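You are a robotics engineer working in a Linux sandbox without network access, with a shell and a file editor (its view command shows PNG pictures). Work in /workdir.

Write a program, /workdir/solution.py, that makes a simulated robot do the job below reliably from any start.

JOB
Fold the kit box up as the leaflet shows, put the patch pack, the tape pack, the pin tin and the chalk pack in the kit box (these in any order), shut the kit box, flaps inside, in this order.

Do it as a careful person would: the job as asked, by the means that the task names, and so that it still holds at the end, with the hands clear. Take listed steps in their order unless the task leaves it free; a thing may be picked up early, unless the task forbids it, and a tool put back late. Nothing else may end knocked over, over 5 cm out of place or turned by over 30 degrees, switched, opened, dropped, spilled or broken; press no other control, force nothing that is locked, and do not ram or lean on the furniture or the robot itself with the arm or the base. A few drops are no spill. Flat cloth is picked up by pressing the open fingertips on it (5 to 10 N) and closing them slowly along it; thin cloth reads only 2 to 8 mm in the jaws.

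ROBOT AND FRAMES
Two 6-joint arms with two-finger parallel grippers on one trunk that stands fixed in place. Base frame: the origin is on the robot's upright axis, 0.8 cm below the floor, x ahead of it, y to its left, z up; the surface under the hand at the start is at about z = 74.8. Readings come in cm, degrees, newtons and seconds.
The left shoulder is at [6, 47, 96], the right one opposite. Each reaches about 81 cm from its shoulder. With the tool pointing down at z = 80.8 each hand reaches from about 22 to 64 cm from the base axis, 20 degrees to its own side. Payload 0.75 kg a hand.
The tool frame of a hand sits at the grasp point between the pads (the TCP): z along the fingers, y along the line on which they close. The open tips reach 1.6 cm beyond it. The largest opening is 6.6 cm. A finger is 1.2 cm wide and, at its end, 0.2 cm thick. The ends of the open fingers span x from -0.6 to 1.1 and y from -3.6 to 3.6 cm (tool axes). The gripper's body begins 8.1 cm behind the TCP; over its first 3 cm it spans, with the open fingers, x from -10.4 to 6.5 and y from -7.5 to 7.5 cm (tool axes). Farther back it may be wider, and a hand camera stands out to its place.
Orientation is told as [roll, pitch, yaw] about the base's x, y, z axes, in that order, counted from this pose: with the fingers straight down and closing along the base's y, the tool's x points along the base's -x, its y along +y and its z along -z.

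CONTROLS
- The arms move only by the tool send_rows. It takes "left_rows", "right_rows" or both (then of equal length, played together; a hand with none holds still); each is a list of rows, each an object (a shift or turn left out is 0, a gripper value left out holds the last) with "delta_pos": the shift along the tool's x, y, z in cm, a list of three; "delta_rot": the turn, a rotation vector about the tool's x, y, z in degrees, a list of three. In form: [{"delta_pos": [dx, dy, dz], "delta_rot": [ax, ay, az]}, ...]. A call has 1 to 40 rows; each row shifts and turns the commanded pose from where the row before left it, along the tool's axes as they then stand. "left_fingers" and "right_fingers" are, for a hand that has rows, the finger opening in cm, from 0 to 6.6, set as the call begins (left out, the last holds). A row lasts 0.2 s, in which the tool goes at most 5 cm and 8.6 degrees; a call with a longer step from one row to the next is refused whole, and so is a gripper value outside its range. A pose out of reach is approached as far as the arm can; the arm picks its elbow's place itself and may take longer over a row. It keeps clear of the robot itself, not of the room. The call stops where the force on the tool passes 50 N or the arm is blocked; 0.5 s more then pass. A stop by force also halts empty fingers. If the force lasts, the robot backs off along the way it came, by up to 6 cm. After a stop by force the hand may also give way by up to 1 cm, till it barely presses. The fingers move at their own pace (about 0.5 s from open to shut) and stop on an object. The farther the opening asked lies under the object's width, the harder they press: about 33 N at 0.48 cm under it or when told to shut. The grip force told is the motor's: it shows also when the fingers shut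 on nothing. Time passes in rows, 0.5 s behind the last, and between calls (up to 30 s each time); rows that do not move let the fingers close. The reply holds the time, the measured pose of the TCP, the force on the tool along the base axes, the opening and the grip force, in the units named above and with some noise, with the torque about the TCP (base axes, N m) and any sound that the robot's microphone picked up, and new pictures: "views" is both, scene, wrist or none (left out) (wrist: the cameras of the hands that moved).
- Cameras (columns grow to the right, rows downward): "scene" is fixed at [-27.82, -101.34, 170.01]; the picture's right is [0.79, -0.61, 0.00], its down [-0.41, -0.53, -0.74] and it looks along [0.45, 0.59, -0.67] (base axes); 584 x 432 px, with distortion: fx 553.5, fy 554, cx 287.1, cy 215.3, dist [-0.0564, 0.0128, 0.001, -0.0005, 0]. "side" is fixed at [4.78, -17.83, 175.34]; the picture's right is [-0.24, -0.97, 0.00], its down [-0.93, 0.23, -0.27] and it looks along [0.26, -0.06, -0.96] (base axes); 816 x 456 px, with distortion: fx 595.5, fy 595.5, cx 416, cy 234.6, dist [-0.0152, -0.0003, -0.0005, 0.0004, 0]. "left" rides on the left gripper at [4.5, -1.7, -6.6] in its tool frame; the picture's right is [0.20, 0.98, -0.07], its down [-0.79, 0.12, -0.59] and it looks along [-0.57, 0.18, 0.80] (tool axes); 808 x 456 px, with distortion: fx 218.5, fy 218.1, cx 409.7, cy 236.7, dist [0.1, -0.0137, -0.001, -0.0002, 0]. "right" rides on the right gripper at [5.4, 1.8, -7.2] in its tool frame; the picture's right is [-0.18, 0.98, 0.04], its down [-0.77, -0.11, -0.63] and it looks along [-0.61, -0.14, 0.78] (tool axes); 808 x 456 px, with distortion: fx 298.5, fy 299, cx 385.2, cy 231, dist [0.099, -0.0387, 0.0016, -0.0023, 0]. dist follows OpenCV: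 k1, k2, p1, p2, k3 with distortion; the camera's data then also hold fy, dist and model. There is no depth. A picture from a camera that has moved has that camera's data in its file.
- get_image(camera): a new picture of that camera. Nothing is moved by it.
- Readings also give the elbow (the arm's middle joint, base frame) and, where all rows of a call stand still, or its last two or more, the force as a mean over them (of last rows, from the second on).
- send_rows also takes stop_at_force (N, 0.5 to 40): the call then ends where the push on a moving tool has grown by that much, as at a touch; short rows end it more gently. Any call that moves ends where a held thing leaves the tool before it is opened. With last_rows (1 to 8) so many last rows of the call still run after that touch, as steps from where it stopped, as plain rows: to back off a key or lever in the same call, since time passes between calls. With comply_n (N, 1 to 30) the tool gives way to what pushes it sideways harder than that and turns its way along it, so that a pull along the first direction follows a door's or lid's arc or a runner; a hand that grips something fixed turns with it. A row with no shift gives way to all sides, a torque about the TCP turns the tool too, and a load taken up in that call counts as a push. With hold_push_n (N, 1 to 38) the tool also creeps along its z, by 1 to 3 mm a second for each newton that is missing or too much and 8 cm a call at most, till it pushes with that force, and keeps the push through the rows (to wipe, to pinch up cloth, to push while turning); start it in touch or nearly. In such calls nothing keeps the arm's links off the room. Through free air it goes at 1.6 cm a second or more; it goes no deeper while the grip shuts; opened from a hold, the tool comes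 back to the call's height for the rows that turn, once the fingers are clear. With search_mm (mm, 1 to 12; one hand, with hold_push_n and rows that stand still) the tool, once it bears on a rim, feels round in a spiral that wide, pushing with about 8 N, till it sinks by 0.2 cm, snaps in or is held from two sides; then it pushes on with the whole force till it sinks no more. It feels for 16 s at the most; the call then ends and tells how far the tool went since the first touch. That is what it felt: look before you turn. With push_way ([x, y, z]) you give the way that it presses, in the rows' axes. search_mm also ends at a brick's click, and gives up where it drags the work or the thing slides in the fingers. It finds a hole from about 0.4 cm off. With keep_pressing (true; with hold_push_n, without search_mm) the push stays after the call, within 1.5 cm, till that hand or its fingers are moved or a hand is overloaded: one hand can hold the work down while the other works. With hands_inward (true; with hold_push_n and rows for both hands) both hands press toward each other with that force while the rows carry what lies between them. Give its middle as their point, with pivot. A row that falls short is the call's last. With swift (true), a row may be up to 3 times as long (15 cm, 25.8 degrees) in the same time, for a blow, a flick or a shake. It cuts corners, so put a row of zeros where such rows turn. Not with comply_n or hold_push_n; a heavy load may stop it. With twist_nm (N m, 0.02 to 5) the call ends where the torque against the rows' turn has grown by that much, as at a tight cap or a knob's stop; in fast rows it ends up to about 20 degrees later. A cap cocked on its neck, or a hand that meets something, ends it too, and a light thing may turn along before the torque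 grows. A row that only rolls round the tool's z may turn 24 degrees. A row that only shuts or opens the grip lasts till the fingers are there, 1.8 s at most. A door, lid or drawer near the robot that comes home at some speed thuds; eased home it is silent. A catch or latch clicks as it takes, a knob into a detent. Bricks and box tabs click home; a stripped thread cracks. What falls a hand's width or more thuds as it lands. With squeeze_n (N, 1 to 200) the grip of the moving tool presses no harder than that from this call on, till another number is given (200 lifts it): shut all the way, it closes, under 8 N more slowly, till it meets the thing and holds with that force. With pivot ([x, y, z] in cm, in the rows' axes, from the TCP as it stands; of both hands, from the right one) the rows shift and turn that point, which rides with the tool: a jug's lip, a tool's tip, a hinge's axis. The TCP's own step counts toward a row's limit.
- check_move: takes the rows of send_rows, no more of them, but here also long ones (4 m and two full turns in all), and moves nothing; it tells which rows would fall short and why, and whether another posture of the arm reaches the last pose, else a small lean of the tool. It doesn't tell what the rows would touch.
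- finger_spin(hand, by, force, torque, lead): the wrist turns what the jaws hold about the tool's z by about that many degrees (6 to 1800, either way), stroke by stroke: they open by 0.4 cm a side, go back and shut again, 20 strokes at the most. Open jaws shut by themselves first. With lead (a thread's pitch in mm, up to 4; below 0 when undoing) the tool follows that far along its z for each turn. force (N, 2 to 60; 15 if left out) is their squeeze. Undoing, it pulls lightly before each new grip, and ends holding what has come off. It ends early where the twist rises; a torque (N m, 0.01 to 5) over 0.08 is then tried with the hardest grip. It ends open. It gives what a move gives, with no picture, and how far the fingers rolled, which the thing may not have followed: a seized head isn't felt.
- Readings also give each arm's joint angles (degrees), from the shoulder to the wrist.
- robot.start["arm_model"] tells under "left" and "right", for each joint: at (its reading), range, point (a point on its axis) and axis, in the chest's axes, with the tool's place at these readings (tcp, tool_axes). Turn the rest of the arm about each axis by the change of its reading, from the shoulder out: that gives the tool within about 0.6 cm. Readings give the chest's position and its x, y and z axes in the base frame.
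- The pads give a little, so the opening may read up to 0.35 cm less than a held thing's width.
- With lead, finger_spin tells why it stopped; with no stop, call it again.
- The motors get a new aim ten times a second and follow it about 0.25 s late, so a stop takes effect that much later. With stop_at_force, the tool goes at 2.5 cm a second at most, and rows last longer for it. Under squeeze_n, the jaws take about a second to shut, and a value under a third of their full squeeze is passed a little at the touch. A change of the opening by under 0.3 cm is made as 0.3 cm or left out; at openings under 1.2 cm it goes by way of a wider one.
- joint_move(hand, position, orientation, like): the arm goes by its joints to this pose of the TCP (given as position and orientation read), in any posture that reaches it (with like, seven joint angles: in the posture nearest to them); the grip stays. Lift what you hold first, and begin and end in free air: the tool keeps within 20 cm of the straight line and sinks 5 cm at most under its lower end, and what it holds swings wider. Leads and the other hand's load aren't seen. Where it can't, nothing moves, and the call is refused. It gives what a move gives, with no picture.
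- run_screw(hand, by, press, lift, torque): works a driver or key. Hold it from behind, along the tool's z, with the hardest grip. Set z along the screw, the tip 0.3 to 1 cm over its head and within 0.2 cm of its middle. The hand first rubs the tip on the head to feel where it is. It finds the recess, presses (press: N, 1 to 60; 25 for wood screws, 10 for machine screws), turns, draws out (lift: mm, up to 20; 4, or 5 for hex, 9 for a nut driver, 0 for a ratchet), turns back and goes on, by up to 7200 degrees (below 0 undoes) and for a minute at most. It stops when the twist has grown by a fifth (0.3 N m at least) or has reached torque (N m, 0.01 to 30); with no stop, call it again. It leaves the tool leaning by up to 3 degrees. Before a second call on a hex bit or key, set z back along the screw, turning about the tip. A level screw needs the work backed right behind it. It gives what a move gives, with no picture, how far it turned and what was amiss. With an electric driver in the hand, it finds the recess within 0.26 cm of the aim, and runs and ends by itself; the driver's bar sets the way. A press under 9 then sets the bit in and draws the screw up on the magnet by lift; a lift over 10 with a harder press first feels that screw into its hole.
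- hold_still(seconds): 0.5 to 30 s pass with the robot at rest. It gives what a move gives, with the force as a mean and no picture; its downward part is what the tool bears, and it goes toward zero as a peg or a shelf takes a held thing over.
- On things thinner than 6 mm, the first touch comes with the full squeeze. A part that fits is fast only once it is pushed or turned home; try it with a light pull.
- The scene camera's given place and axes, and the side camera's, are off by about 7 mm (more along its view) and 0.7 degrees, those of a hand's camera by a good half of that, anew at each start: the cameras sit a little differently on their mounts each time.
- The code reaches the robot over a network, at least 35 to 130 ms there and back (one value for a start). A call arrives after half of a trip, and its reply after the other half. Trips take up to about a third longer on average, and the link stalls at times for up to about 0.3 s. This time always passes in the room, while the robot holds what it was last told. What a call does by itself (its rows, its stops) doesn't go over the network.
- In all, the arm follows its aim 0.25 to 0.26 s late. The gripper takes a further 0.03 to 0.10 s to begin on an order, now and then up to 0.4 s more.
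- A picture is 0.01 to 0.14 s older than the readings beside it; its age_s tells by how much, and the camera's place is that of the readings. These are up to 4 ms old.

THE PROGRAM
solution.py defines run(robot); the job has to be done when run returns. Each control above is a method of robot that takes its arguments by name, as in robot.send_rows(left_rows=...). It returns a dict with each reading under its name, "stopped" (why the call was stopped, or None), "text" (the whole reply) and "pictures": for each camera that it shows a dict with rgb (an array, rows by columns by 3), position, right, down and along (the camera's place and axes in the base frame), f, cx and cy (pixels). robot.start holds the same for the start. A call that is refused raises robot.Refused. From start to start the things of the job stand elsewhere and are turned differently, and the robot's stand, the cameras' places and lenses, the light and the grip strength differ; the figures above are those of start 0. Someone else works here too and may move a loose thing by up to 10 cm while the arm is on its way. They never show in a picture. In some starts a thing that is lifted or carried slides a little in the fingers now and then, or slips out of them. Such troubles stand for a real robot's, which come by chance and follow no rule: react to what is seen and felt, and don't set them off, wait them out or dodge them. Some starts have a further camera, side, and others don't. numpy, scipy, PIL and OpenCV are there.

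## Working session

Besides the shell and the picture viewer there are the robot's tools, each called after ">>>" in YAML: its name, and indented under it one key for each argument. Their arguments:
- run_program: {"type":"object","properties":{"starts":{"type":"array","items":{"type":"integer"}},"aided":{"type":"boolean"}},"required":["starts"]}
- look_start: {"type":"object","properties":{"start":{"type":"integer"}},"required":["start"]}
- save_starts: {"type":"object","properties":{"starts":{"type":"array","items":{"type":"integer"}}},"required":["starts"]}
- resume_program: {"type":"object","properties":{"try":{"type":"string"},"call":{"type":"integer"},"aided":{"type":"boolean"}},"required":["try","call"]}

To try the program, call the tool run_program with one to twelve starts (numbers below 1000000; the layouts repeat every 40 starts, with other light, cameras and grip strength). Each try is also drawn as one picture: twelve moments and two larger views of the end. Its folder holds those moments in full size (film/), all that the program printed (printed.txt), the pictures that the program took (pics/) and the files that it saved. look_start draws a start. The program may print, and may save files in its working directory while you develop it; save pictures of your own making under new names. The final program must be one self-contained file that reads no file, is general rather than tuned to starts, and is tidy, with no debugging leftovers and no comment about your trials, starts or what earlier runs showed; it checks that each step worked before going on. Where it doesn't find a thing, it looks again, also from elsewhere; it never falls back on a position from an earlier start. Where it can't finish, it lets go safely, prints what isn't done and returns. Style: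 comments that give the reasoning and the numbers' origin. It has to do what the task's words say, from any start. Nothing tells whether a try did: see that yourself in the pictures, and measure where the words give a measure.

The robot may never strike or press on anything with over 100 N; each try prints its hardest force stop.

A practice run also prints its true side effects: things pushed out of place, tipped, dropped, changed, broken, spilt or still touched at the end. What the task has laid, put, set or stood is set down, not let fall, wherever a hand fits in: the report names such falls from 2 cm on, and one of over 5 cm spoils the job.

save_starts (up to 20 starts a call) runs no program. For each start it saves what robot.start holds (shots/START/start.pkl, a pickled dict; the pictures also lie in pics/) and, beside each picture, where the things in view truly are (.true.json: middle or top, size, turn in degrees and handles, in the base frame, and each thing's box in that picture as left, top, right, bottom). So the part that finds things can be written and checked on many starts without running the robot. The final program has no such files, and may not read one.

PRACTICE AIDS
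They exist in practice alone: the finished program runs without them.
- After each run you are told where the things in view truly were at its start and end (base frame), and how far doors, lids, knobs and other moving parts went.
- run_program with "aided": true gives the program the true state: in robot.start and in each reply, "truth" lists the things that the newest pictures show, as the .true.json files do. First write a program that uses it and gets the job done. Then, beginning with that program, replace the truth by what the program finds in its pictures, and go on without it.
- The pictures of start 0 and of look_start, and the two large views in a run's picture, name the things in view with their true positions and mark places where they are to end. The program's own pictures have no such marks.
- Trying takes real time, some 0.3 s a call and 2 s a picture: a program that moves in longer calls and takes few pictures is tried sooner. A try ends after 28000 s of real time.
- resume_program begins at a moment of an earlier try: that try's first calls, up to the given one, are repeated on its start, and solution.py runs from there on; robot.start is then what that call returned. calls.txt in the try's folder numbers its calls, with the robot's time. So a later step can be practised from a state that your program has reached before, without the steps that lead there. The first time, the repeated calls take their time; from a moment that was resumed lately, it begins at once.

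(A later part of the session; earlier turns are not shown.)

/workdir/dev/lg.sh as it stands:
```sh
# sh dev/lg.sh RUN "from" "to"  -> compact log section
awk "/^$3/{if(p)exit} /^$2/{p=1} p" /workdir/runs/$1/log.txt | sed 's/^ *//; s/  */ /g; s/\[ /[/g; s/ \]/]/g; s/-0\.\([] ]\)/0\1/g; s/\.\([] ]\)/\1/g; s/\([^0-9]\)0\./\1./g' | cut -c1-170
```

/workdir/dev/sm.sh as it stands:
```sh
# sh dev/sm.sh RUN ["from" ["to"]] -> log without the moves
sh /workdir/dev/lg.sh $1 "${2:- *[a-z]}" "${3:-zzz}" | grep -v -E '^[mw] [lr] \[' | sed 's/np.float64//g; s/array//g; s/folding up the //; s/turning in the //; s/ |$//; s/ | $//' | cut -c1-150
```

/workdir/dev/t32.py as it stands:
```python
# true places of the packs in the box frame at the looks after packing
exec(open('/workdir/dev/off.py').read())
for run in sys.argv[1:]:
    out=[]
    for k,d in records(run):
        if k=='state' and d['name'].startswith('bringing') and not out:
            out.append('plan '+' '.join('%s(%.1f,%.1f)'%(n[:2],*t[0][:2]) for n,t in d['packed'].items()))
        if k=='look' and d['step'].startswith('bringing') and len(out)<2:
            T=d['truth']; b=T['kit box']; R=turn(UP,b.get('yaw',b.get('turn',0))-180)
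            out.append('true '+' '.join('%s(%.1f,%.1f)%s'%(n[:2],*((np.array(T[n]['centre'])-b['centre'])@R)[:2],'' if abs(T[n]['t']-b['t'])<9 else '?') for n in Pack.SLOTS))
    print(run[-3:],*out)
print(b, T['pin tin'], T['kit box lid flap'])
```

```bash
cd /workdir && grep -n "tape" runs/098_start234/printed.txt | head -30 | cut -c1-260; sed -n 1,400p src/p8.py
```

```text
1:Stopped: packing the tape pack did not succeed. Not done: packing the tape pack; packing the pin tin; packing the patch pack; pack
# ---------------------------------------------------------------- carrying the things

SQUEEZE = 9   # holds the heaviest pack many times over and leaves no mark on it

Transfer = namedtuple("Transfer", "hand pick width path target strain")


def grasps(name, thing):
    """Grips (hand, its pose in the thing's axes, those axes, width, dislike).

    Tilting the hand along the pads adds up to 15 cm of reach. If that is not enough
    it leans a further 12 degrees away from its shoulder, which the pads can take up.
    """
    length, width = SIZES[name]
    for hand, spin, roll in product(HANDS, (0, 30, 60) if name == "pin tin" else (0,), (0, 180, 90, 270)):
        along, across = (width, length) if roll % 180 else (length, width)
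        bearing = bearing_from(hand, thing.middle) - thing.heading - spin
        for tilt, lean in product((0, 15, -15, 30, -30, 42, -42), (0, 12)) if across < 6 else ():
            level = turn(UP, roll) @ turn(EY, tilt) @ POINTING_DOWN
            nearer_end = -level[:, 2] * (1, 1, 0) * 0.2 * along * (abs(tilt) > 40 and name != "pin tin")
            grip = (UP * (1.1 + 0.03 * lean) + level[:, 2] * 0.7 + nearer_end,
                    turn([sin(bearing), -cos(bearing), 0], lean) @ level)
            yield hand, grip, turn(UP, thing.heading + spin), across, 4 * (1 - cos(tilt)) + lean


def before_pick(pick):
    """From here the thing shows between the open fingers."""
    return shifted(pick, UP * 2 - pick[1][:, 2] * 7)


class Carrier:
    """Plans and makes the move of one thing to the best of some targets (x, y, heading)."""

    def __init__(self, job, name, targets, level, dislike):
        self.job, self.scene, self.name = job, job.scene, name
        self.targets, self.level, self.dislike = targets, level, dislike

    def hand_strain(self, others, hand, poses, opening):
        spheres = hand_spheres(opening)
        centres = carried_by(poses, spheres)
        loose, fixed = ((gaps - spheres[:, 3]).min(axis=-1)
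                        for gaps in (others.query(centres)[0], self.scene.room.gap(centres)))
        return strain(inverse(hand, poses)[1] + 0.5) + strain(2 * loose + 2.4) + strain(fixed + 1.5)

    def path(self, others, hand, start, goal, width):
        """A way on which the thing stays level, and low in case it slips: 3 cm up unless it must climb."""
        held = (self.scene.things[self.name].cloud() - start[0]) @ start[1]
        spheres = np.vstack([hand_spheres(width), np.column_stack([held, np.full(len(held), 1.3)])])
        heights = np.array([3.2, 7.2, 11, 16, 22])
        swing = Rotation.from_matrix(goal[1] @ start[1].T).as_rotvec()[2]
        for way_round in (swing, swing - np.copysign(2 * np.pi, swing)):
            share = np.linspace(0, 1, 3 + int(max(norm(goal[0] - start[0]) / 1.5, abs(way_round) * 8)))
            points = start[0] + np.outer(share, goal[0] - start[0])
            axes = about(2, way_round * share) @ start[1]
            centres = carried_by((points, axes), spheres) + UP * heights[:, None, None, None]
            gaps = np.minimum(others.query(centres)[0], self.scene.room.gap(centres)) - spheres[:, 3]
            lowest = np.minimum(gaps.min(axis=-1), 0).argmax(axis=0)
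            points += np.outer(ndimage.maximum_filter1d(heights[lowest], 5), UP)
            q, room = inverse(hand, (points, axes))
            if room.min() > -0.3 and np.abs(np.diff(q, axis=0)).max() < 0.6:
                return list(zip(points, axes)) + [goal]
        return None

    def plan(self):
        others, picks, pairs = self.scene.card_and_things(without=self.name), [], []
        thing = self.scene.things[self.name]
        for hand, grip, lying, width, dislike in grasps(self.name, thing):
            pick = thing.middle + lying @ grip[0], lying @ grip[1]
            detour = min(norm(inverse(hand, pick)[0] - self.job.drive.arms[hand].q), 0.6)
            cost = max(self.hand_strain(others, hand, pose, min(width + 2, OPEN)) for pose in (pick, before_pick(pick)))
            picks.append((cost + dislike + 4 * detour, hand, pick, grip, width))
        origins, turns = place_pose(self.targets, self.level)
        for cost, hand, pick, grip, width in sorted(picks, key=lambda p: p[0])[:16]:
            goals = origins + turns @ grip[0], turns @ grip[1]
            leaving = [self.hand_strain(others, hand, shifted(goals, UP * lift), width + 0.6) for lift in (0, 5, 9)]
            costs = cost + self.dislike + np.max(leaving, axis=0)
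            pairs += [Transfer(hand, pick, width, (goals[0][i], goals[1][i]), self.targets[i], costs[i])
                      for i in np.argsort(costs)[:2]]
        for pair in sorted(pairs, key=lambda p: p.strain):
            path = self.path(others, pair.hand, pair.pick, pair.path, pair.width)
            if path:
                return pair._replace(path=path)
        raise Setback(f"no way was found to carry the {self.name}")

    def close_in(self):
        """Look from right before the thing till it lies where it was last seen."""
        for _ in range(4):
            plan, before = self.plan(), self.scene.things[self.name]
            self.job.pilot.make_room(plan.hand)
            view = self.job.pilot.view_from(plan.hand, before_pick(plan.pick))
            if not self.scene.find([view], self.name, within=12):
                self.job.look_for(self.name)
            if norm(self.scene.things[self.name].middle - before.middle) < 1.5:
                break
        return self.plan()

    def run(self):
        drive, (hand, pick, width, path, target, _) = self.job.drive, self.close_in()
        self.job.pilot.make_room(hand)
        self.job.pilot.travel(hand, before_pick(pick), min(width + 2, OPEN))
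        self.job.pilot.at_work.add(hand)
        drive.move(hand, shifted(pick, UP * 2.6))
        drive.settle(hand)
        drive.move(hand, pick, step=0.5)
        if drive.at(hand)[0][2] > pick[0][2] + 0.7:
            raise Setback(f"a finger came down on the {self.name}")
        drive.move(hand, fingers=0, squeeze_n=SQUEEZE, still=5)
        if abs(drive.opening(hand) - width) > 0.9:
            raise Setback(f"the {self.name} is not properly between the fingers")
        try:
            self.carry(hand, path, width)
        except Setback:
            self.turn_back(hand, [pick, *path[:-1]], width)
            raise
        drive.move(hand, fingers=drive.opening(hand) + 0.8, still=3)
        self.scene.things[self.name] = Thing(np.append(target[:2], self.level), target[2], *SIZES[self.name])

    def carry(self, hand, path, width):
        drive = self.job.drive

        def take_it(*poses, **options):
            drive.move(hand, *poses, **options)
            if drive.opening(hand) < width - 1.5:
                raise Setback(f"the {self.name} slipped out")

        take_it(path[0], step=2, still=2)
        take_it(*path[1:-1], step=2, views="wrist")
        self.job.check_place(View(drive, hand))
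        take_it(shifted(path[-1], UP * 2.8))
        drive.settle(hand)
        take_it(path[-1], step=0.5)
        if drive.at(hand)[0][2] > path[-1][0][2] + 1:
            raise Setback(f"the {self.name} came down on something")

    def turn_back(self, hand, path, width):
        """Return the thing to where it lay; if it has slipped out, note where to look for it."""
        drive = self.job.drive
        drive.wait(1)
        here = drive.at(hand)[0]
        if drive.opening(hand) < width - 1.5:
            fallen = np.append(here[:2], self.scene.box.table)
            self.scene.things[self.name] = self.scene.things[self.name]._replace(middle=fallen)
        else:
            nearest = np.argmin([norm(point - here) for point, _ in path])
            drive.move(hand, *path[nearest::-1], step=1)


def reach_down(hand, points):
    return inverse(hand, (points, POINTING_DOWN))[1]


def set_aside(job, name, ground_now, ground_later):
    """Put a thing off the ground that is needed, where the left hand can take it from straight above.

    Ground that is needed later will do as a stage, at the price of another move.
    """
    scene, thing = job.scene, job.scene.things[name]
    spots = map_grid(2, scene.box.table).reshape(-1, 3)
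    gaps = scene.room.inside(spots), scene.room.gap(spots + UP), scene.card_and_things(without=name).query(spots)[0]
    now, later = (strain(2 * (cKDTree(ground).query(spots)[0] - thing.radius - BERTH))
                  for ground in (ground_now, ground_later))
    dislike = (sum(strain(1.5 * (gap - thing.radius)) for gap in gaps) + now + np.minimum(later, 8)
               + strain(reach_down("left", spots) + 1) + norm(spots - thing.middle) / 10)
    best = np.unique([np.argsort(dislike + strain(reach_down(hand, spots) + 4))[:90] for hand in HANDS])
    targets = np.array([(*spots[i, :2], heading) for i in best for heading in range(0, 360, 30)])
    Carrier(job, name, targets, scene.box.table, np.repeat(dislike[best], 12)).run()


class Pack(Step):
    """Set a thing down in its quarter of the box, or as near to that as there is room."""
    rounds = 2
    # Middle and heading. Front row first: its things are held along Y, where the back row would be in the way.
    SLOTS = {"tape pack": (-2.9, 2.5, 0), "pin tin": (4.5, 2.1, 0),
             "patch pack": (-3.0, -3.4, 0), "chalk pack": (3.7, -3.8, 90)}
    # The floor that is left when 1 cm is kept free for the wings and 2 cm for the tuck flap's swing.
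    LOW, HIGH = np.array([-7.4, -6.6]), np.array([7.4, 5.4])

    def __init__(self, thing):
        self.name, self.thing, self.slot = f"packing the {thing}", thing, np.array(self.SLOTS[thing])

    def roles(self, angles):
        return [[Part("left", None, [(np.append(self.slot[:2], 1), slanted(-8, roll))], 4) for roll in (90, 180, 270)]]

    @staticmethod
    def lying_in(slots, name):
        return carried_by(place_pose(slots, CARD), Thing(np.zeros(3), 0, *SIZES[name]).cloud())

    def overhang(self, points):
        return np.maximum(self.LOW - points[..., :2], points[..., :2] - self.HIGH).max(axis=(-1, -2))

    def crowding(self, points, packed):
        """The cost of coming within 1 cm of a packed thing, or of the slot of one that is still to come."""
        cost = 0
        for name in self.SLOTS.keys() - {self.thing}:
            taken = packed[name].cloud() if name in packed else self.lying_in(self.SLOTS[name], name)
            gaps = np.maximum(taken.min(axis=0) - points.max(axis=1), points.min(axis=1) - taken.max(axis=0))
            cost += (30 if name in packed else 10) * np.maximum(0, 1 - gaps[:, :2].max(axis=1)) ** 2
        return cost

    def shortfall(self, scene):
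        return 99 * (self.thing not in scene.packed)

    def run(self, job, _):
        if self.thing not in job.scene.things:
            job.look_for(self.thing)
        box, offsets = job.box, np.arange(-3, 3.1, 0.5)
        slots = self.slot + np.array(list(product(offsets, offsets, (0, 90, 180, 270))))
        slots = slots[self.overhang(self.lying_in(slots, self.thing)) < 0]
        crosswise = np.abs(sin(slots[:, 2] - self.slot[2])) * np.subtract(*SIZES[self.thing])
        dislike = (3 * norm((slots - self.slot)[:, :2]) + 3 * crosswise
                   + self.crowding(self.lying_in(slots, self.thing), job.scene.packed))
        targets = np.column_stack([carried_by(box.pose(), slots)[:, :2], slots[:, 2] + box.place[2]])
        Carrier(job, self.thing, targets, box.table + CARD, dislike).run()
        job.let_go()
        job.scene.find(job.look(["left"]), self.thing, within=4)
        thing = job.scene.things[self.thing]
        heading = 0 if self.thing == "pin tin" else thing.heading - box.place[2]
        thing = thing._replace(middle=box.to_box(thing.middle), heading=heading)
        if self.overhang(thing.cloud()) < 1:
            del job.scene.things[self.thing]
            job.scene.packed[self.thing] = thing
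```

```bash
cd /workdir && sh dev/lg.sh 098_start136 shutting zzz | cut -c1-250 | head -120
```

```text
shutting the lid
m r [-.2 -2.3 16.3] e[-.2 0 0] F[-1 -3 1] w.00/24 t18.9 B[.7 -.5 .1] y-1 t0 tin4.8
m r [0 -1 11.5] e[0 .1 .4] F[-1 -7 5] w.00/25 t19.2 B[.8 -.1 .1] y0 t0 tin4.7
m l [-8.8 0 7.6] e[.1 .1 -.1] F[4 1 -4] w1.48/0 t-.1 ba=87 tu=81 nw=87 B[.7 0 .1] y0 t0 tin4.8
m l [-8.7 6.8 9] e[.1 .1 0] F[0 -1 -2] w1.44/0 t.0 tu=78 B[.6 .5 .1] y-2 t0 tin4.7
m l [-8.5 10.8 11.1] e[.1 .1 .1] F[1 -1 -3] w1.44/0 t-.1 B[.6 .5 .1] y-2 t0 tin4.7
m r [-.1 -.6 10.3] e[-.1 0 0] F[-1 -5 2] w.00/25 t18.9 ba=90 B[.6 .5 .1] y-2 t0 tin4.8
m r [-.1 0 9.2] e[-.1 0 0] F[-1 -4 2] w.00/25 t19.0 li=64 B[.6 .5 .1] y-2 t0 tin4.8
m l [.2 11.4 14.1] e[.2 0 .3] F[5 2 -2] w.00/0 t.3 B[.6 .5 .1] y-2 t0 tin4.8
m l [.2 7.1 8.9] e[.2 .7 -.1] F[0 2 2] w.00/0 t.2 tu=112 B[.6 .5 .1] y-2 t0 tin4.8
m l [.1 7.4 6] e[.1 .5 -.2] F[-3 0 2] w.00/0 t-.0 r [0 .7 7.6] e[0 .1 0] F[0 -5 4] w.00/25 t19.0 li=76 tu=116 B[.6 .5 .1] y-2 t0 tin4.8
m l [.1 12.1 11.3] e[.1 .2 .1] F[1 0 -2] w.00/0 t-.2 tu=97 B[.6 .5 .1] y-2 t0 tin4.8
m r [0 1.5 6.4] e[0 .6 1.3] F[0 -3 14] w.00/25 t20.5 li=84 tu=94 B[.6 1.2 .1] y-2 t0 tin4.7
m r [0 1.5 6.4] e[0 .6 1.3] F[-1 -3 13] w.00/24 t20.5 B[.6 1.2 .1] y-2 t0 tin4.7
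w r [0 1.5 6.4] e[0 .6 1.3] F[0 -3 14] w.00/24 t20.5 B[.6 1.2 .1] y-2 t0 tin4.7
m l [.1 12.1 13.2] e[.1 .2 0] F[1 0 -2] w.00/0 t-.3 B[.6 1.2 .1] y-2 t0 tin4.7
m r [0 .7 8.9] e[0 -.1 -.1] F[0 0 -4] w.00/24 t18.9 ba=85 li=73 fbe=89 B[.6 .7 .1] y-2 t0 tin4.9
[2379] look .59 [41.9 -.7 -36.6] d[.6 1.1 -1] ba=82(85) li=74(71) | nbe=89 B[.8 -.4 .1] y-1 t0 tin4.8
[2379] look .54 [41.9 -.7 -36.5] d[.6 1.1 -.9] ba=82(85) li=74(71) | B[.8 -.4 .1] y-1 t0 tin4.8
m r [.1 .1 8.7] e[.1 -.1 -.1] F[-1 -6 2] w.00/5 t18.5 B[.8 -.4 .1] y-1 t0 tin4.8
m r [.1 0 8.9] e[.1 0 -.3] F[1 6 -2] w.00/5 t18.6 B[.8 -.4 .1] y-1 t0 tin4.8
m r [.1 -.1 8.9] e[.1 -.1 -.2] F[0 6 0] w.00/6 t18.5 B[.8 -.4 .1] y-1 t0 tin4.8
m l [.1 11.3 13.7] e[.1 0 -.1] F[-3 0 1] w.00/0 t.1 B[.8 -.4 .1] y-1 t0 tin4.8
m l [0 6.5 9] e[0 .1 0] F[1 0 2] w.00/0 t.1 B[.8 -.4 .1] y-1 t0 tin4.8
m l [.1 7.1 6.3] e[.1 .2 .1] F[-4 1 2] w.00/0 t-.0 r [.1 .6 7.5] e[.1 0 0] F[0 -5 2] w.00/6 t18.7 li=81 B[.8 -.4 .1] y-1 t0 tin4.8
m l [0 12.2 11.2] e[0 .3 0] F[1 0 -3] w.00/0 t-.1 B[.8 -.4 .1] y-1 t0 tin4.8
m r [.1 1.4 6.4] e[.1 .6 1.4] F[0 -2 15] w.00/6 t20.3 ba=90 li=85 B[.7 0 .1] y-1 t0 tin4.7
m r [.1 1.4 6.4] e[.1 .6 1.4] F[0 -2 14] w.00/6 t20.3 B[.7 0 .1] y-1 t0 tin4.7
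w r [.1 1.5 6.4] e[.1 .6 1.4] F[0 0 13] w.00/6 t20.4 B[.7 0 .1] y-1 t0 tin4.7
m l [0 12.1 13.3] e[0 .3 .1] F[3 0 -3] w.00/0 t.2 B[.7 0 .1] y-1 t0 tin4.7
m r [.1 .9 9] e[.1 .1 0] F[0 1 -3] w.00/5 t18.6 ba=85 li=74 B[.8 -.2 .1] y-1 t0 tin4.7
[2453] look .60 [42 -.6 -36.4] d[.1 .1 .2] ba=84(85) li=71(71) | B[.8 -.4 .1] y-1 t0 tin4.7
[2453] look .55 [42 -.6 -36.4] d[.1 .1 .2] ba=84(85) li=72(71) | B[.8 -.4 .1] y-1 t0 tin4.7
m r [.1 .2 8.8] e[.1 0 0] F[0 -5 2] w.00/25 t18.7 li=74 B[.8 -.2 .1] y-1 t0 tin4.7
m r [.1 -.1 9.1] e[.1 -.1 -.1] F[0 6 -1] w.00/24 t18.6 B[.7 -.3 .1] y-1 t0 tin4.8
m r [0 -.2 9.1] e[0 -.2 -.1] F[1 -2 -1] w.00/25 t18.4 B[.7 -.3 .1] y-1 t0 tin4.8
m l [0 11.4 13.8] e[0 .1 -.1] F[-5 -1 0] w.00/0 t.2 B[.7 -.3 .1] y-1 t0 tin4.8
m l [0 6.7 8.9] e[0 .2 -.1] F[1 2 2] w.00/0 t.3 B[.8 -.4 .1] y-1 t0 tin4.9
m l [.1 7 6.3] e[.1 .2 .1] F[-4 1 2] w.00/0 t.2 r [.1 .5 7.5] e[.1 -.1 -.1] F[-1 -5 2] w.00/25 t18.8 li=82 B[.8 -.4 .1] y-1 t0 tin4.8
m l [0 11.9 11.2] e[0 0 0] F[1 0 -3] w.00/0 t-.1 B[.8 -.4 .1] y-1 t0 tin4.8
m r [.1 1.4 6.4] e[.1 .6 1.4] F[0 -2 15] w.00/25 t20.5 ba=90 li=85 B[.8 0 .1] y-1 t0 tin4.7
m r [.1 1.4 6.4] e[.1 .6 1.4] F[0 -4 14] w.00/24 t20.5 B[.8 0 .1] y-1 t0 tin4.7
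w r [.1 1.4 6.4] e[.1 .6 1.4] F[0 -1 13] w.00/25 t20.5 B[.8 0 .1] y-1 t0 tin4.7
m l [0 11.8 13.1] e[0 0 -.1] F[2 -1 -2] w.00/0 t-.2 B[.8 0 .1] y-1 t0 tin4.7
m r [0 .7 8.9] e[0 -.1 -.1] F[1 0 -3] w.00/24 t18.8 ba=85 li=74 B[.8 -.1 .1] y-1 t0 tin4.8
[2526] look .61 [42.2 -.3 -36.5] d[.2 .3 0] ba=83(85) li=76(72) | B[.8 -.4 .1] y-1 t0 tin4.8
[2526] look .56 [42.2 -.3 -36.4] d[.2 .3 .1] ba=84(85) li=76(72) | B[.8 -.4 .1] y-1 t0 tin4.8
m r [.1 .4 8.2] e[.1 0 0] F[-1 -4 2] w.00/25 t18.6 li=77 B[.9 -.3 .1] y-1 t0 tin4.8
m r [.1 .2 8.9] e[.1 0 0] F[0 7 -1] w.00/24 t18.7 li=74 B[.9 -.3 .1] y-1 t0 tin4.8
m r [.1 0 9.1] e[.1 0 0] F[0 7 -1] w.00/25 t18.7 B[.9 -.3 .1] y-1 t0 tin4.8
m l [.1 11.3 13.8] e[.1 0 0] F[-2 -1 1] w.00/0 t.2 B[.9 -.3 .1] y-1 t0 tin4.8
m l [0 6.7 8.9] e[0 .3 -.1] F[1 1 2] w.00/0 t.1 B[.9 -.3 .1] y-1 t0 tin4.8
m l [.2 7 6.3] e[.2 .2 .1] F[-5 0 3] w.00/0 t.3 r [.1 .6 7.6] e[.1 0 .1] F[0 -5 1] w.00/25 t18.6 li=81 B[.8 -.4 .1] y-1 t0 tin4.8
m l [0 11.8 11.1] e[0 -.1 -.1] F[1 0 -2] w.00/0 t-.1 B[.8 -.4 .1] y-1 t0 tin4.8
m r [.1 1.5 6.5] e[.1 .7 1.4] F[0 -2 13] w.00/24 t20.4 ba=90 li=85 B[.8 0 .1] y-1 t0 tin4.8
m r [.1 1.5 6.5] e[.1 .7 1.4] F[0 0 13] w.00/24 t20.4 B[.8 0 .1] y-1 t0 tin4.8
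w r [.1 1.5 6.5] e[.1 .7 1.5] F[0 -1 14] w.00/25 t20.5 B[.8 0 .1] y-1 t0 tin4.8
m l [0 11.8 13.1] e[0 0 -.1] F[2 0 -3] w.00/0 t-.1 B[.8 0 .1] y-1 t0 tin4.8
m r [.1 .7 9] e[.1 -.1 0] F[1 2 -2] w.00/24 t18.3 ba=85 li=74 B[.9 -.3 .1] y-1 t0 tin4.8
[2598] look .61 [42.3 -.2 -36.7] d[.2 .1 -.2] ba=83(85) li=74(72) | B[.7 -.4 .1] y-1 t0 tin4.7
[2598] look .56 [42.3 -.2 -36.6] d[.2 .1 -.2] ba=83(85) li=74(72) | B[.7 -.4 .1] y-1 t0 tin4.7
m r [0 .2 8.6] e[0 -.1 0] F[0 -6 2] w.00/17 t18.6 B[.8 -.3 .1] y-1 t0 tin4.8
m r [0 0 9] e[0 -.1 -.1] F[1 8 -1] w.00/17 t18.3 B[.8 -.3 .1] y-1 t0 tin4.8
m r [0 -.1 9.1] e[0 -.1 -.1] F[0 8 -1] w.00/17 t18.4 B[.8 -.3 .1] y-1 t0 tin4.8
m l [0 11.4 13.7] e[0 0 -.1] F[-6 -1 0] w.00/24 t-.1 B[.8 -.3 .1] y-1 t0 tin4.8
m l [0 6.6 8.9] e[0 .1 -.1] F[1 1 2] w.00/25 t-.1 B[.7 -.4 .1] y-1 t0 tin4.7
m l [0 7 6.3] e[0 .1 .1] F[-5 0 3] w.00/24 t-.2 r [0 .6 7.5] e[0 0 -.1] F[-1 -7 2] w.00/17 t18.6 li=82 B[.8 -.6 .1] y-1 t0 tin4.8
m l [-.1 12.1 11.1] e[-.1 .3 -.1] F[2 0 -4] w.00/24 t.1 B[.8 -.6 .1] y-1 t0 tin4.8
m r [0 1.5 6.4] e[0 .6 1.4] F[-1 0 16] w.00/17 t20.6 ba=90 li=85 B[.8 -.1 .1] y-1 t0 tin4.7
m r [0 1.5 6.4] e[0 .6 1.4] F[0 1 14] w.00/17 t20.6 B[.8 -.1 .1] y-1 t0 tin4.7
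w r [0 1.5 6.4] e[0 .7 1.4] F[0 1 15] w.00/17 t20.7 B[.8 -.1 .1] y-1 t0 tin4.8
m l [0 12.1 13] e[0 .2 -.1] F[1 1 -3] w.00/24 t.1 B[.8 -.1 .1] y-1 t0 tin4.8
m r [0 .8 8.9] e[0 0 -.1] F[0 1 -3] w.00/17 t18.3 ba=85 li=75 B[.8 -.2 .1] y-1 t0 tin4.8
[2672] look .60 [42.5 0 -36.6] d[.1 .2 .1] ba=84(85) li=73(72) | B[.7 -.4 .1] y-1 t0 tin4.8
[2672] look .56 [42.5 0 -36.5] d[.1 .2 .2] ba=84(85) li=73(72) | B[.7 -.4 .1] y-1 t0 tin4.8
Stopped: shutting the lid did not succeed Not done: shutting the lid.
sim 2696 real 3182 MB 421
```

```bash
cd /workdir && python3 dev/t32.py 098_start136; sh dev/lg.sh 098_start136 "packing the pin" "packing the patch" | cut -c1-250 | head -60; sh dev/sm.sh 098_start234 | grep -n -i -E "tape|aside" | head -20 | cut -c1-200
```

```text
136 plan ta(-3.1,2.2) pi(4.5,2.1) pa(-3.0,-3.6) ch(3.6,-3.4) true ta(-2.5,2.7) pi(4.5,2.2) pa(-3.0,-3.3) ch(3.7,-3.6)
{'name': 'kit box', 'centre': [38.1, -6.8, 74.2], 'size': [17.3, 16.3, 0.3], 'yaw': 142.0, 'tilt': 0, 'foot_top_z': [74.0, 74.3], 't': 2059.5} {'name': 'pin tin', 'centre': [43.0, -7.8, 75.3], 'size': [5.0, 5.0, 1.9], 'yaw': 6.0, 'tilt': 0, 'foot_top_z': [74.3, 76.2], 't': 2059.5} {'name': 'kit box lid flap', 'centre': [25.3, -23.2, 90.3], 'handles': [[26.0, -22.3, 91.2]], 'moves': 'turns', 'axis': [-0.79, 0.62, 0.0], 'pivot': [24.2, -24.5, 88.9], 'now': 93.5, 'shut_open': [90.0, 0.0], 't': 2059.5}
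packing the pin tin
find ('pin tin',) {'within': 12} True ('pi', array([31.7, 49.3]), 45, 4.9, 4.9, 'd', array([-.3, .3]))
m l [6.4 45.4 3] e[0 -.1 0] F[0 -1 3] w6.59/0 t-.2 
m l [6.3 45.5 .4] e[-.1 0 0] F[0 0 2] w6.59/0 t-.3 
m l [6.2 45.5 .3] e[-.2 .1 -.1] F[-1 0 4] w4.88/8 t-.1 
m l [6.4 45.5 3.5] e[0 0 -.1] F[0 0 -4] w4.91/8 t-.4 
m l [4.5 2.1 7.7] e[0 0 -.2] F[-3 5 0] w4.91/8 t-.3 
m l [4.5 2.1 3.4] e[0 0 -.1] F[0 0 2] w4.91/8 t-.0 
m l [4.4 2.2 .7] e[-.1 .1 0] F[0 -1 7] w4.91/8 t-.1 
m l [4.4 2.2 .6] e[-.1 .1 -.1] F[0 -1 2] w5.69/0 t-.1 
m l [4.5 2.1 9.2] e[0 0 .2] F[0 0 -2] w5.69/0 t-.2 
[1949] look .55 [37.4 3.7 15.3] d[.1 0 .2] |
find ('pin tin',) {'within': 4} False ('pi', array([41.2, 6.9]), 15, 4.7, 4.7, 'd', array([., 0]))
7:setting the pin tin aside
9:setting the patch pack aside
27:setting the tape pack aside
28:find ('tape pack',) {'within': 12} True ('ta', ([31.9, 9.3]), 48, 7.5, 3.8, 'd', ([0 , -.1]))
63:packing the tape pack
64:find ('tape pack',) {'within': 12} True ('ta', ([41.9, 55]), 61, 7.6, 3.9, 'd', ([-.1, 0]))
65:the tape pack is not properly between the fingers
67:find ('tape pack',) {'within': 12} False ('ta', ([41.9, 55]), 61, 7.6, 3.9, 'd', ([., 0]))
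68:find ('tape pack',) {'within': 15} False ('ta', ([41.9, 55]), 61, 7.6, 3.9, 'd', ([., 0]))
69:find ('tape pack',) {} False ('ta', ([41.9, 55]), 61, 7.6, 3.9, 'd', ([., 0]))
70:find ('tape pack',) {} False ('ta', ([41.9, 55]), 61, 7.6, 3.9, 'd', ([., 0]))
71:the tape pack is nowhere to be seen
73:find ('tape pack',) {'within': 12} False ('ta', ([41.9, 55]), 61, 7.6, 3.9, 'd', ([., 0]))
74:find ('tape pack',) {'within': 15} False ('ta', ([41.9, 55]), 61, 7.6, 3.9, 'd', ([., 0]))
75:find ('tape pack',) {} False ('ta', ([41.9, 55]), 61, 7.6, 3.9, 'd', ([., 0]))
76:find ('tape pack',) {} False ('ta', ([41.9, 55]), 61, 7.6, 3.9, 'd', ([., 0]))
77:the tape pack is nowhere to be seen
79:find ('tape pack',) {'within': 12} False ('ta', ([41.9, 55]), 61, 7.6, 3.9, 'd', ([., 0]))
80:find ('tape pack',) {'within': 15} False ('ta', ([41.9, 55]), 61, 7.6, 3.9, 'd', ([., 0]))
81:find ('tape pack',) {} False ('ta', ([41.9, 55]), 61, 7.6, 3.9, 'd', ([., 0]))
```

```bash
cd /workdir && cat src/p9.py; cat src/p5.py
```

```text
# ---------------------------------------------------------------- the job

# The leaflet's order. The sides stop at 135 degrees and the inner wall at 125; the wings are
# left springy so that they will grip the side walls; the tuck flap has to end past square.
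STEPS = [
    Crease("far side", 0, peak=137, least=74), Crease("near side", 0, peak=137, least=74),
    Crease("inner", 0, peak=130, least=67),
    Ear("far", "back"), Ear("near", "back"), Ear("far", "front"), Ear("near", "front"),
    LiftFront(), RollFront(),
    Crease("near wing", -22.7, peak=105, least=50), Crease("far wing", -22.7, peak=105, least=50),
    Crease("tuck", 0, peak=162, least=91), RaiseLid(),
    *map(Pack, Pack.SLOTS), WingsIn(), Shut()]

# Fingertip x and y, tilt and heading of views that cover both arms' reach, from above the leaflet's top.
OVERVIEW = {"left": ((27, 5, 0, -10), (38, 12, 18, -20), (40, 30, 18, 0), (27, 33, 0, 10)),
            "right": ((27, -10, 0, 10), (38, -15, 18, 0), (40, -45, 12, -15), (27, -55, 0, -15), (27, -33, 0, 0))}


class Job:
    """Goes through the steps, with a look at the box after each."""

    def __init__(self, robot):
        self.drive, self.scene = Drive(robot), Scene()
        self.box, self.pilot = self.scene.box, Pilot(self.drive, self.scene)
        self.planner, self.doubted, self.rounds = None, None, 0
        self.left_to_do, self.fetched = list(STEPS), []

    # ---- what the steps are made of

    def move(self, hand, *poses, **options):
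        self.drive.move(hand, *map(self.box.to_world, poses), **options)

    def approach(self, hand, pose, fingers, height=None):
        """Go above a pose, clear of the walls, and make sure that the box is still where it was."""
        above = shifted(pose, UP * (height or 9 - pose[0][2]))
        self.pilot.make_room(hand)
        view = self.pilot.view_from(hand, self.box.to_world(above), fingers)
        self.pilot.at_work.add(hand)
        self.check_place(view)
        return view

    def check_place(self, view):
        """A close view can mislead: once a full look has borne the place out, it is not doubted again."""
        if self.doubted is None or norm(self.doubted[:2] - self.box.place[:2]) > 1.5:
            if seems_moved(view, self.box):
                self.doubted = self.box.place
                raise Setback("the box seems to have been moved")

    def press(self, hand, pose, fingers, newtons):
        self.approach(hand, pose, fingers)
        self.drive.press(hand, self.box.to_world(pose), newtons)

    def pinch(self, hand, pose, newtons):
        self.move(hand, shifted(pose, -pose[1][:, 2] * 4.5), pose)
        self.drive.settle(hand)
        self.drive.move(hand, fingers=0, squeeze_n=newtons, still=6)
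        if self.drive.opening(hand) < 0.1:
            raise Setback(f"the {hand} hand shut on nothing")

    def let_go(self, wide=False, but=None):
        """Open what grips and lift the working hands off; the lower one pins the card, so it comes last."""
        drive = self.drive
        for hand in sorted(self.pilot.at_work - {but}, key=lambda h: -drive.at(h)[0][2]):
            for backing in (0, 1.5, 3):
                try:
                    grips = drive.arms[hand].shut or drive.reply[hand + "_gripper_force"] > 3
                    if drive.opening(hand) > 0.1 and (grips or wide):
                        drive.arms[hand].force *= 0.3
                        drive.move(hand, fingers=OPEN if wide else drive.opening(hand) + 2, still=2)
                    drive.rise(hand, max(2, self.box.table + (14 if wide else 9) - drive.aim(hand)[0][2]), backing)
                    break
                except Setback as setback:
                    print(f"  while letting go, {setback}")
        self.pilot.at_work &= {but}

    # ---- looking

    def overview(self, shift=(0, 0, 0)):
        poses = {hand: [(np.array([x, y, 110.0]) + shift, leaning(heading, tilt, heading))
                        for x, y, tilt, heading in OVERVIEW[hand]] for hand in HANDS}
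        return [view for hand in HANDS for view in self.pilot.views_from(hand, poses[hand])]

    def calibrated_views(self):
        """Find the blank and calibrate both arms on it; None if its outline does not fit their views."""
        arms = list(self.drive.arms.values())
        mounts = [camera_mount(self.drive.robot.start, arm.hand) for arm in arms]
        for arm, mount in zip(arms, mounts):
            arm.offset, arm.mount = np.zeros(6), mount
        self.scene.room, self.scene.things = None, {}
        views = self.overview()
        self.box.place = np.array([38.0, -15, 0])   # middle of the search: the right arm's half of the table
        search_place([view for view in views if view.arm.hand == "right"], self.box, 24, 60)
        calibrate(views, self.box, arms)
        self.scene.map(views)
        near = UP * np.array([[10], [17], [24]])
        for hand, y, count in (("right", -16, 3), ("right", 2, 7), ("left", 5, 8)):
            poses = self.pilot.viewpoints(hand, carried_by(self.box.pose(), EY * y)[0], near)
            views += self.pilot.views_from(hand, most_varied(hand, poses, count))
        own_views = [[view for view in views if view.arm is arm] for arm in arms]
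        for arm, mount, own in zip(arms, mounts, own_views):
            arm.mount = mount
            search_wrist_errors(own, self.box, arm)
        calibrate(views, self.box, arms)
        return views if min(refit(some, self.box) for some in (*own_views, views)) > 0.45 else None

    def survey(self):
        """Calibrate, find the things and map the table."""
        views = self.calibrated_views() or self.calibrated_views()
        if not views:
            raise Setback("the flat blank was not found in the pictures")
        self.scene.find(views)
        for name in SIZES:
            if name not in self.scene.things:
                self.look_for(name)
        self.scene.map(views)

    def plan(self):
        """The blank is best moved by a standing wall: begin with the side that can be folded where it lies."""
        self.left_to_do[:2] = sorted(STEPS[:2], key=lambda side: Options(
            self.scene.room, side.roles(self.box.angles), self.box.angles, side.peak).best(self.box.place)[1])
        self.planner = Planner(self.scene, self.left_to_do)

    def views_of(self, target, hands, distance=27, slant=0):
        """A view of a point by each hand named, each from another side, and `slant` to 35 degrees more off plumb."""
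        views, sights = [], []
        for hand in (other(hand) if hand in self.pilot.at_work else hand for hand in hands):
            arm = self.drive.arms[hand]
            above_fingertips = carried_by(arm.mount, np.array([0, -0.31, 1]) * distance)   # as the picture has it
            poses = self.pilot.viewpoints(hand, target, above_fingertips)
            if poses:
                ways = np.array([unit(target - point - axes @ arm.mount[0]) for point, axes in poses])
                costs = np.array([norm(inverse(hand, pose)[0] - arm.q) for pose in poses])
                off_plumb = np.degrees(np.arccos(-ways[:, 2]))
                costs += 0.14 * np.abs(off_plumb - np.clip(off_plumb, slant, slant + 35))
                costs += sum(15 * np.maximum(0, ways @ sight - cos(45)) for sight in sights)
                views += self.pilot.views_from(hand, [poses[costs.argmin()]])
                sights.append(ways[costs.argmin()])
        return views

    def look(self, hands, scans=(), slant=0, sprung=None):
        """Measure the box again: its place, and the creases that may have been bent."""
        box, cloud = self.box, folded_edges(self.box.angles)[0]
        panels = [name for scan in scans for name in scan] or ["floor"]
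        middles = [cloud[EDGE_PANEL == list(PANELS).index(name)].mean(axis=0) for name in panels]
        target = carried_by(box.pose(), 0.75 * np.mean(middles, axis=0))[0]
        before = box.place, dict(box.angles)
        outcomes, guesses = [(0, *before)], [{}, sprung] if sprung else [{}]
        for cameras, distance, reaches, enough in (((list(hands) * 2)[:2], 27, [2.5], 0.45),
                                                   (("right", "left", "right"), 27, [2.5, 6, 13], 0.35),
                                                   (("left", "right", "left", "right"), 38, [6, 13, 20], 0.3)):
            views = self.views_of(target, cameras, distance, slant)
            for reach, guess in product(reaches, guesses) if views else ():
                box.place, box.angles = before[0], {**before[1], **guess}
                outcomes.append((track(views, box, scans, reach) - reach / 200, box.place, box.angles))
            share, box.place, box.angles = max(outcomes, key=lambda outcome: outcome[0])
            if share > enough:
                return views
        box.place, box.angles = before
        raise Setback("the box is not to be made out in the pictures")

    def look_for(self, name):
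        """A thing is not where it was: look round that spot, then over the whole table."""
        last = self.scene.things.get(name)
        if last and self.scene.find(self.views_of(last.middle, HANDS), name, within=15):
            return
        if not any(self.scene.find(self.overview(shift), name) for shift in ((0, 0, 0), (2, 7, -3))):
            raise Setback(f"the {name} is nowhere to be seen")

    # ---- doing

    def clear_ground(self, step, places, lane):
        """Set aside what is in a step's way. Far things are fetched early, while no lid stands before them."""
        now, later = (self.planner.needed_ground(steps, places) for steps in ([step], self.left_to_do))
        for name, thing in sorted(self.scene.things.items(), key=lambda item: -item[1].middle[1]):
            in_the_way = (np.ptp(lane, axis=0).any() and self.planner.moving().covers(lane, thing).any()
                          or step.peak and self.planner.options[step].covers(places[:1], thing).any())
            if in_the_way or reach_down("left", thing.middle) < -1.5 and self.fetched.count(name) < 3:
                print(f"  setting the {name} aside")
                self.fetched.append(name)
                try:
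                    set_aside(self, name, now, later)
                except Setback as setback:
                    if in_the_way:
                        raise
                    print(f"  {setback}")
                self.let_go()

    def make_ready(self, step):
        """Bring the box to its place for a step."""
        places = self.planner.places(self.left_to_do)
        lane = np.linspace(self.box.place, places[0], 8)
        self.clear_ground(step, places, lane)
        if np.ptp(lane, axis=0).any():
            print(f"  moving the box to {places[0].tolist()}")
            (grip,), _ = self.planner.moving().best(lane)
            self.move_box(grip, lane)
            self.let_go()
            self.look([grip.hand])

    def move_box(self, grip, lane):
        hand, pose, drive = grip.hand, grip.poses[0], self.drive
        if grip.choice == "pinch":
            self.approach(hand, pose, 3.5)
            self.pinch(hand, pose, 25)
        else:
            self.press(hand, pose, OPEN, 14)
        path = []
        for self.box.place in lane:
            path.append(self.box.to_world(pose))
        if grip.choice == "pinch":   # 3 mm up, so that the soft arm never bears on the table
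            drive.move(hand, *[shifted(p, UP * 0.3) for p in path], path[-1], step=1, degrees=3)
            return
        for goal in path[1:]:        # friction holds the soft arm back; aim ahead by as much
            drive.keep_push(hand, 14)
            drive.move(hand, shifted(goal, (drive.aim(hand)[0] - drive.at(hand)[0]) * (1, 1, 0)), step=0.6)
        drive.move(hand, path[-1])

    def carry_out(self, step):
        """Repeat a step till a look shows it done; each extra round is judged a little more mildly."""
        self.doubted, self.rounds, setbacks = None, 0, 0
        while self.rounds < step.rounds + 4 and setbacks < step.rounds + 6:
            options, parts, went_well = self.planner.options[step], (), False
            try:
                self.make_ready(step)
                parts, _ = options.best(self.box.place)
                step.run(self, *parts)
                self.box.angles.update(step.result)
                went_well, self.rounds = True, self.rounds + 1
            except Setback as setback:
                print(f"  {setback}")
                setbacks += 1
                if isinstance(setback, OutOfReach):
                    options.shun(parts)
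            if self.pilot.at_work or not went_well:
                self.let_go(step.may_unfold, but=step.stays if went_well else None)
                self.look([part.hand for part in parts] or HANDS, step.scans, step.slant, step.sprung)
            if step.shortfall(self.scene) <= 2 * max(0, self.rounds - step.rounds) and (went_well or step.result):
                return
            self.let_go()
        raise Setback(f"{step.name} did not succeed")

    def run(self):
        self.survey()
        self.plan()
        lapses = 0
        while self.left_to_do:
            print(self.left_to_do[0].name)
            try:
                self.carry_out(self.left_to_do[0])
                last = self.left_to_do.pop(0)
            except Undone:
                lapses += 1
                self.left_to_do.insert(0, last)
                if lapses > 3:
                    raise


def run(robot):
    job = Job(robot)
    try:
        job.run()
        print("The kit box is folded, packed and shut.")
    except Exception as trouble:   # whatever it is, the hands have to let go
        print(f"Stopped: {trouble}. Not done: {'; '.join(step.name for step in job.left_to_do)}.")
    job.let_go()
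    for hand in HANDS:
        try:
            job.pilot.park(hand)
        except Setback as setback:
            print(f"The {hand} hand stays where it is: {setback}.")
class Scene:
    """All that is known of the table and of what lies on it."""

    def __init__(self):
        self.box = Box(table=74.5)   # the task's figure; calibration finds the true height
        self.things = {}             # those on the table, in the base frame
        self.packed = {}             # those in the box, in its frame
        self.room = None

    def find(self, views, name=None, within=np.inf):
        """Note where some views show one thing, or all; returns whether any was seen."""
        expected = dict.fromkeys(SIZES, carried_by(self.box.pose(), EY * 30)[0])
        expected.update({n: carried_by(self.box.pose(), thing.middle)[0] for n, thing in self.packed.items()})
        expected.update({n: thing.middle for n, thing in self.things.items()})
        in_box = name is not None and np.abs(self.box.to_box(expected[name])).max() < 8
        rims = carried_by(self.box.pose(), folded_edges(self.box.angles)[0])
        walls = rims[np.abs(rims[:, 2] - self.box.table - 4) < 2, :2]
        found = find_things(views, expected, self.box.table + CARD * in_box, walls, within)
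        found = {n: thing for n, thing in found.items() if name in (n, None)}
        self.things.update(found)
        return bool(found)

    def map(self, views):
        self.find(views)
        self.room = Room(views, self.box, self.things.values())

    def card_and_things(self, without=None):
        in_box = np.vstack([card_cloud(self.box.angles)] + [thing.cloud() for thing in self.packed.values()])
        on_table = [thing.cloud() for name, thing in self.things.items() if name != without]
        return cKDTree(np.vstack(on_table + [carried_by(self.box.pose(), in_box)]))

    def gap(self, centres, radii):
        gaps = [platform_gap(centres), centres[:, 2] - self.box.table]
        if self.room:
            gaps += [self.room.gap(centres), self.card_and_things().query(centres)[0]]
        return (np.min(gaps, axis=0) - radii).min()


# ---------------------------------------------------------------- moving about

def bearing_from(hand, point):
    away = point - SHOULDER[hand]
    return np.degrees(np.arctan2(away[1], away[0]))


def leaning(bearing, tilt, heading):
    """Tool axes with the fingers tilted towards `bearing` and the camera facing `heading`."""
    return turn([sin(bearing), -cos(bearing), 0], tilt) @ turn(UP, heading) @ POINTING_DOWN


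def spheres_gap(a, b):
    """Room between two arms. The robot keeps its thick parts 1.5 cm farther apart than its thin ones."""
    return (cdist(a[0], b[0]) - 1.35 * (a[1][:, None] + b[1])).min() + 1


class Pilot:
    """Takes the hands through free air and points their cameras."""

    # Drawn in above the robot's platform, out of the other hand's way and sight.
    REST = {"left": (np.array([27.0, 38, 104]), POINTING_DOWN),
            "right": (np.array([27.0, -42, 104]), POINTING_DOWN)}

    def __init__(self, drive, scene):
        self.drive, self.scene = drive, scene
        self.at_work = set()   # hands that must not be sent out of the way

    def gap(self, hand, track, opening, berth=2.5):
        """The least room that the arm has along a joint track; the other arm gets an extra berth."""
        second = self.drive.arms[other(hand)]
        spheres = [np.concatenate(part) for part in zip(*(
            arm_spheres(hand, q + self.drive.arms[hand].offset, opening) for q in track))]
        beside = arm_spheres(second.hand, second.q + second.offset, self.drive.opening(second.hand))
        return min(self.scene.gap(*spheres), spheres_gap(spheres, beside) - berth * (second.hand not in self.at_work))

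    def route(self, hand, pose, opening):
        """The lowest clear joint track to a pose, and its gap.

        Leaning the upper arm back lifts the track. The wrist rolls on the way, or else at the outset.
        """
        start, goal = self.drive.arms[hand].q, self.drive.arms[hand].solve(pose)
        wanted = min(2.5, self.gap(hand, [start, goal], opening) - 0.2)
        routes = []
        lifts = (7, 0), (9, 5), (15, 0), (20, 12), (28, 0), (38, 22), (50, 15)
        for (lean, draw), roll in [((0, 0), start[5]), *product(lifts, (start[5], goal[5]))]:
            lift = np.radians([0, -lean, draw, 0, 0, 0])
            lifted = [np.clip(q + lift, np.radians(JOINT_LOW - 2), np.radians(JOINT_HIGH + 2)) for q in (start, goal)]
            lifted[0][5] = roll
            corners = [start] + lifted * (lean > 0) + [goal]
            track = [a + (b - a) * t for a, b in zip(corners, corners[1:])
                     for t in np.linspace(0, 1, 2 + int(np.degrees(norm((b - a) * [2, 2, 2, 1, 1, 1])) / 8))[1:]]
            routes.append((self.gap(hand, track, opening), track))
            if routes[-1][0] >= wanted:
                break
        return max(routes, key=lambda route: route[0])

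    def travel(self, hand, pose, fingers=None):
        widest = max(self.drive.opening(hand), fingers or 0)
        gap, track = self.route(hand, pose, widest)
        if gap < min(1, self.gap(hand, track, widest, berth=-99)) and pose is not self.REST[hand]:
            self.make_room(hand)
            _, track = self.route(hand, pose, widest)
        at_start, on_the_way = (self.gap(hand, qs, widest, berth=0) for qs in ([self.drive.arms[hand].q], track))
        if on_the_way < min(0, at_start) - 0.6:
            raise OutOfReach(f"the {hand} hand has no free way to {pose[0].round().tolist()}")
        self.drive.play({hand: track + track[-1:]}, **({} if fingers is None else {hand + "_fingers": fingers}))

    def park(self, hand):
        if norm(self.drive.aim(hand)[0] - self.REST[hand][0]) > 4:
            self.travel(hand, self.REST[hand])

    def make_room(self, hand):
        """Send the other hand to its rest unless it is at work; this one may have to leave first."""
        if other(hand) not in self.at_work:
            try:
                self.park(other(hand))
            except Setback:
                self.park(hand)
                self.park(other(hand))

    def view_from(self, hand, pose, fingers=OPEN):
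        self.travel(hand, pose, float(fingers))
        self.drive.resend(hand)
        self.drive.move(hand, views="wrist")
        return View(self.drive, hand)

    def views_from(self, hand, poses):
        """One view more or less does not matter, so those that cannot be had are left out."""
        views = []
        for pose in poses:
            try:
                views.append(self.view_from(hand, pose))
            except Setback as setback:
                print(f"  a view is left out: {setback}")
        return views

    def viewpoints(self, hand, target, seen_at):
        """Free poses that have a target at one of the given points of the tool frame."""
        bearing, found = bearing_from(hand, target), []
        for point, tilt, swing, heading in product(seen_at, (0, 18, 35, 50), (0, 50, -50), range(-180, 180, 30)):
            axes = leaning(bearing + swing, tilt, heading)
            pose = target - axes @ point, axes
            q, room = inverse(hand, pose)
            looks_down = (axes @ self.drive.arms[hand].mount[1])[2, 2] < -cos(75)
            if (tilt or not swing) and looks_down and room > 1 and self.gap(hand, [q], OPEN, berth=-99) > 3:
                found.append(pose)
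        return found


def most_varied(hand, poses, count):
    """So many of the poses that differ most in their joint angles, sorted by wrist roll."""
    joints = np.reshape([inverse(hand, pose)[0] for pose in poses], (-1, 6)) * [2, 2, 2, 1.5, 2, 1]
    chosen = [0][:len(poses)]
    while len(chosen) < min(count, len(poses)):
        chosen.append(norm(joints[:, None] - joints[chosen]).min(axis=1).argmax())
    return [poses[i] for i in sorted(chosen, key=lambda i: joints[i, 5])]
```

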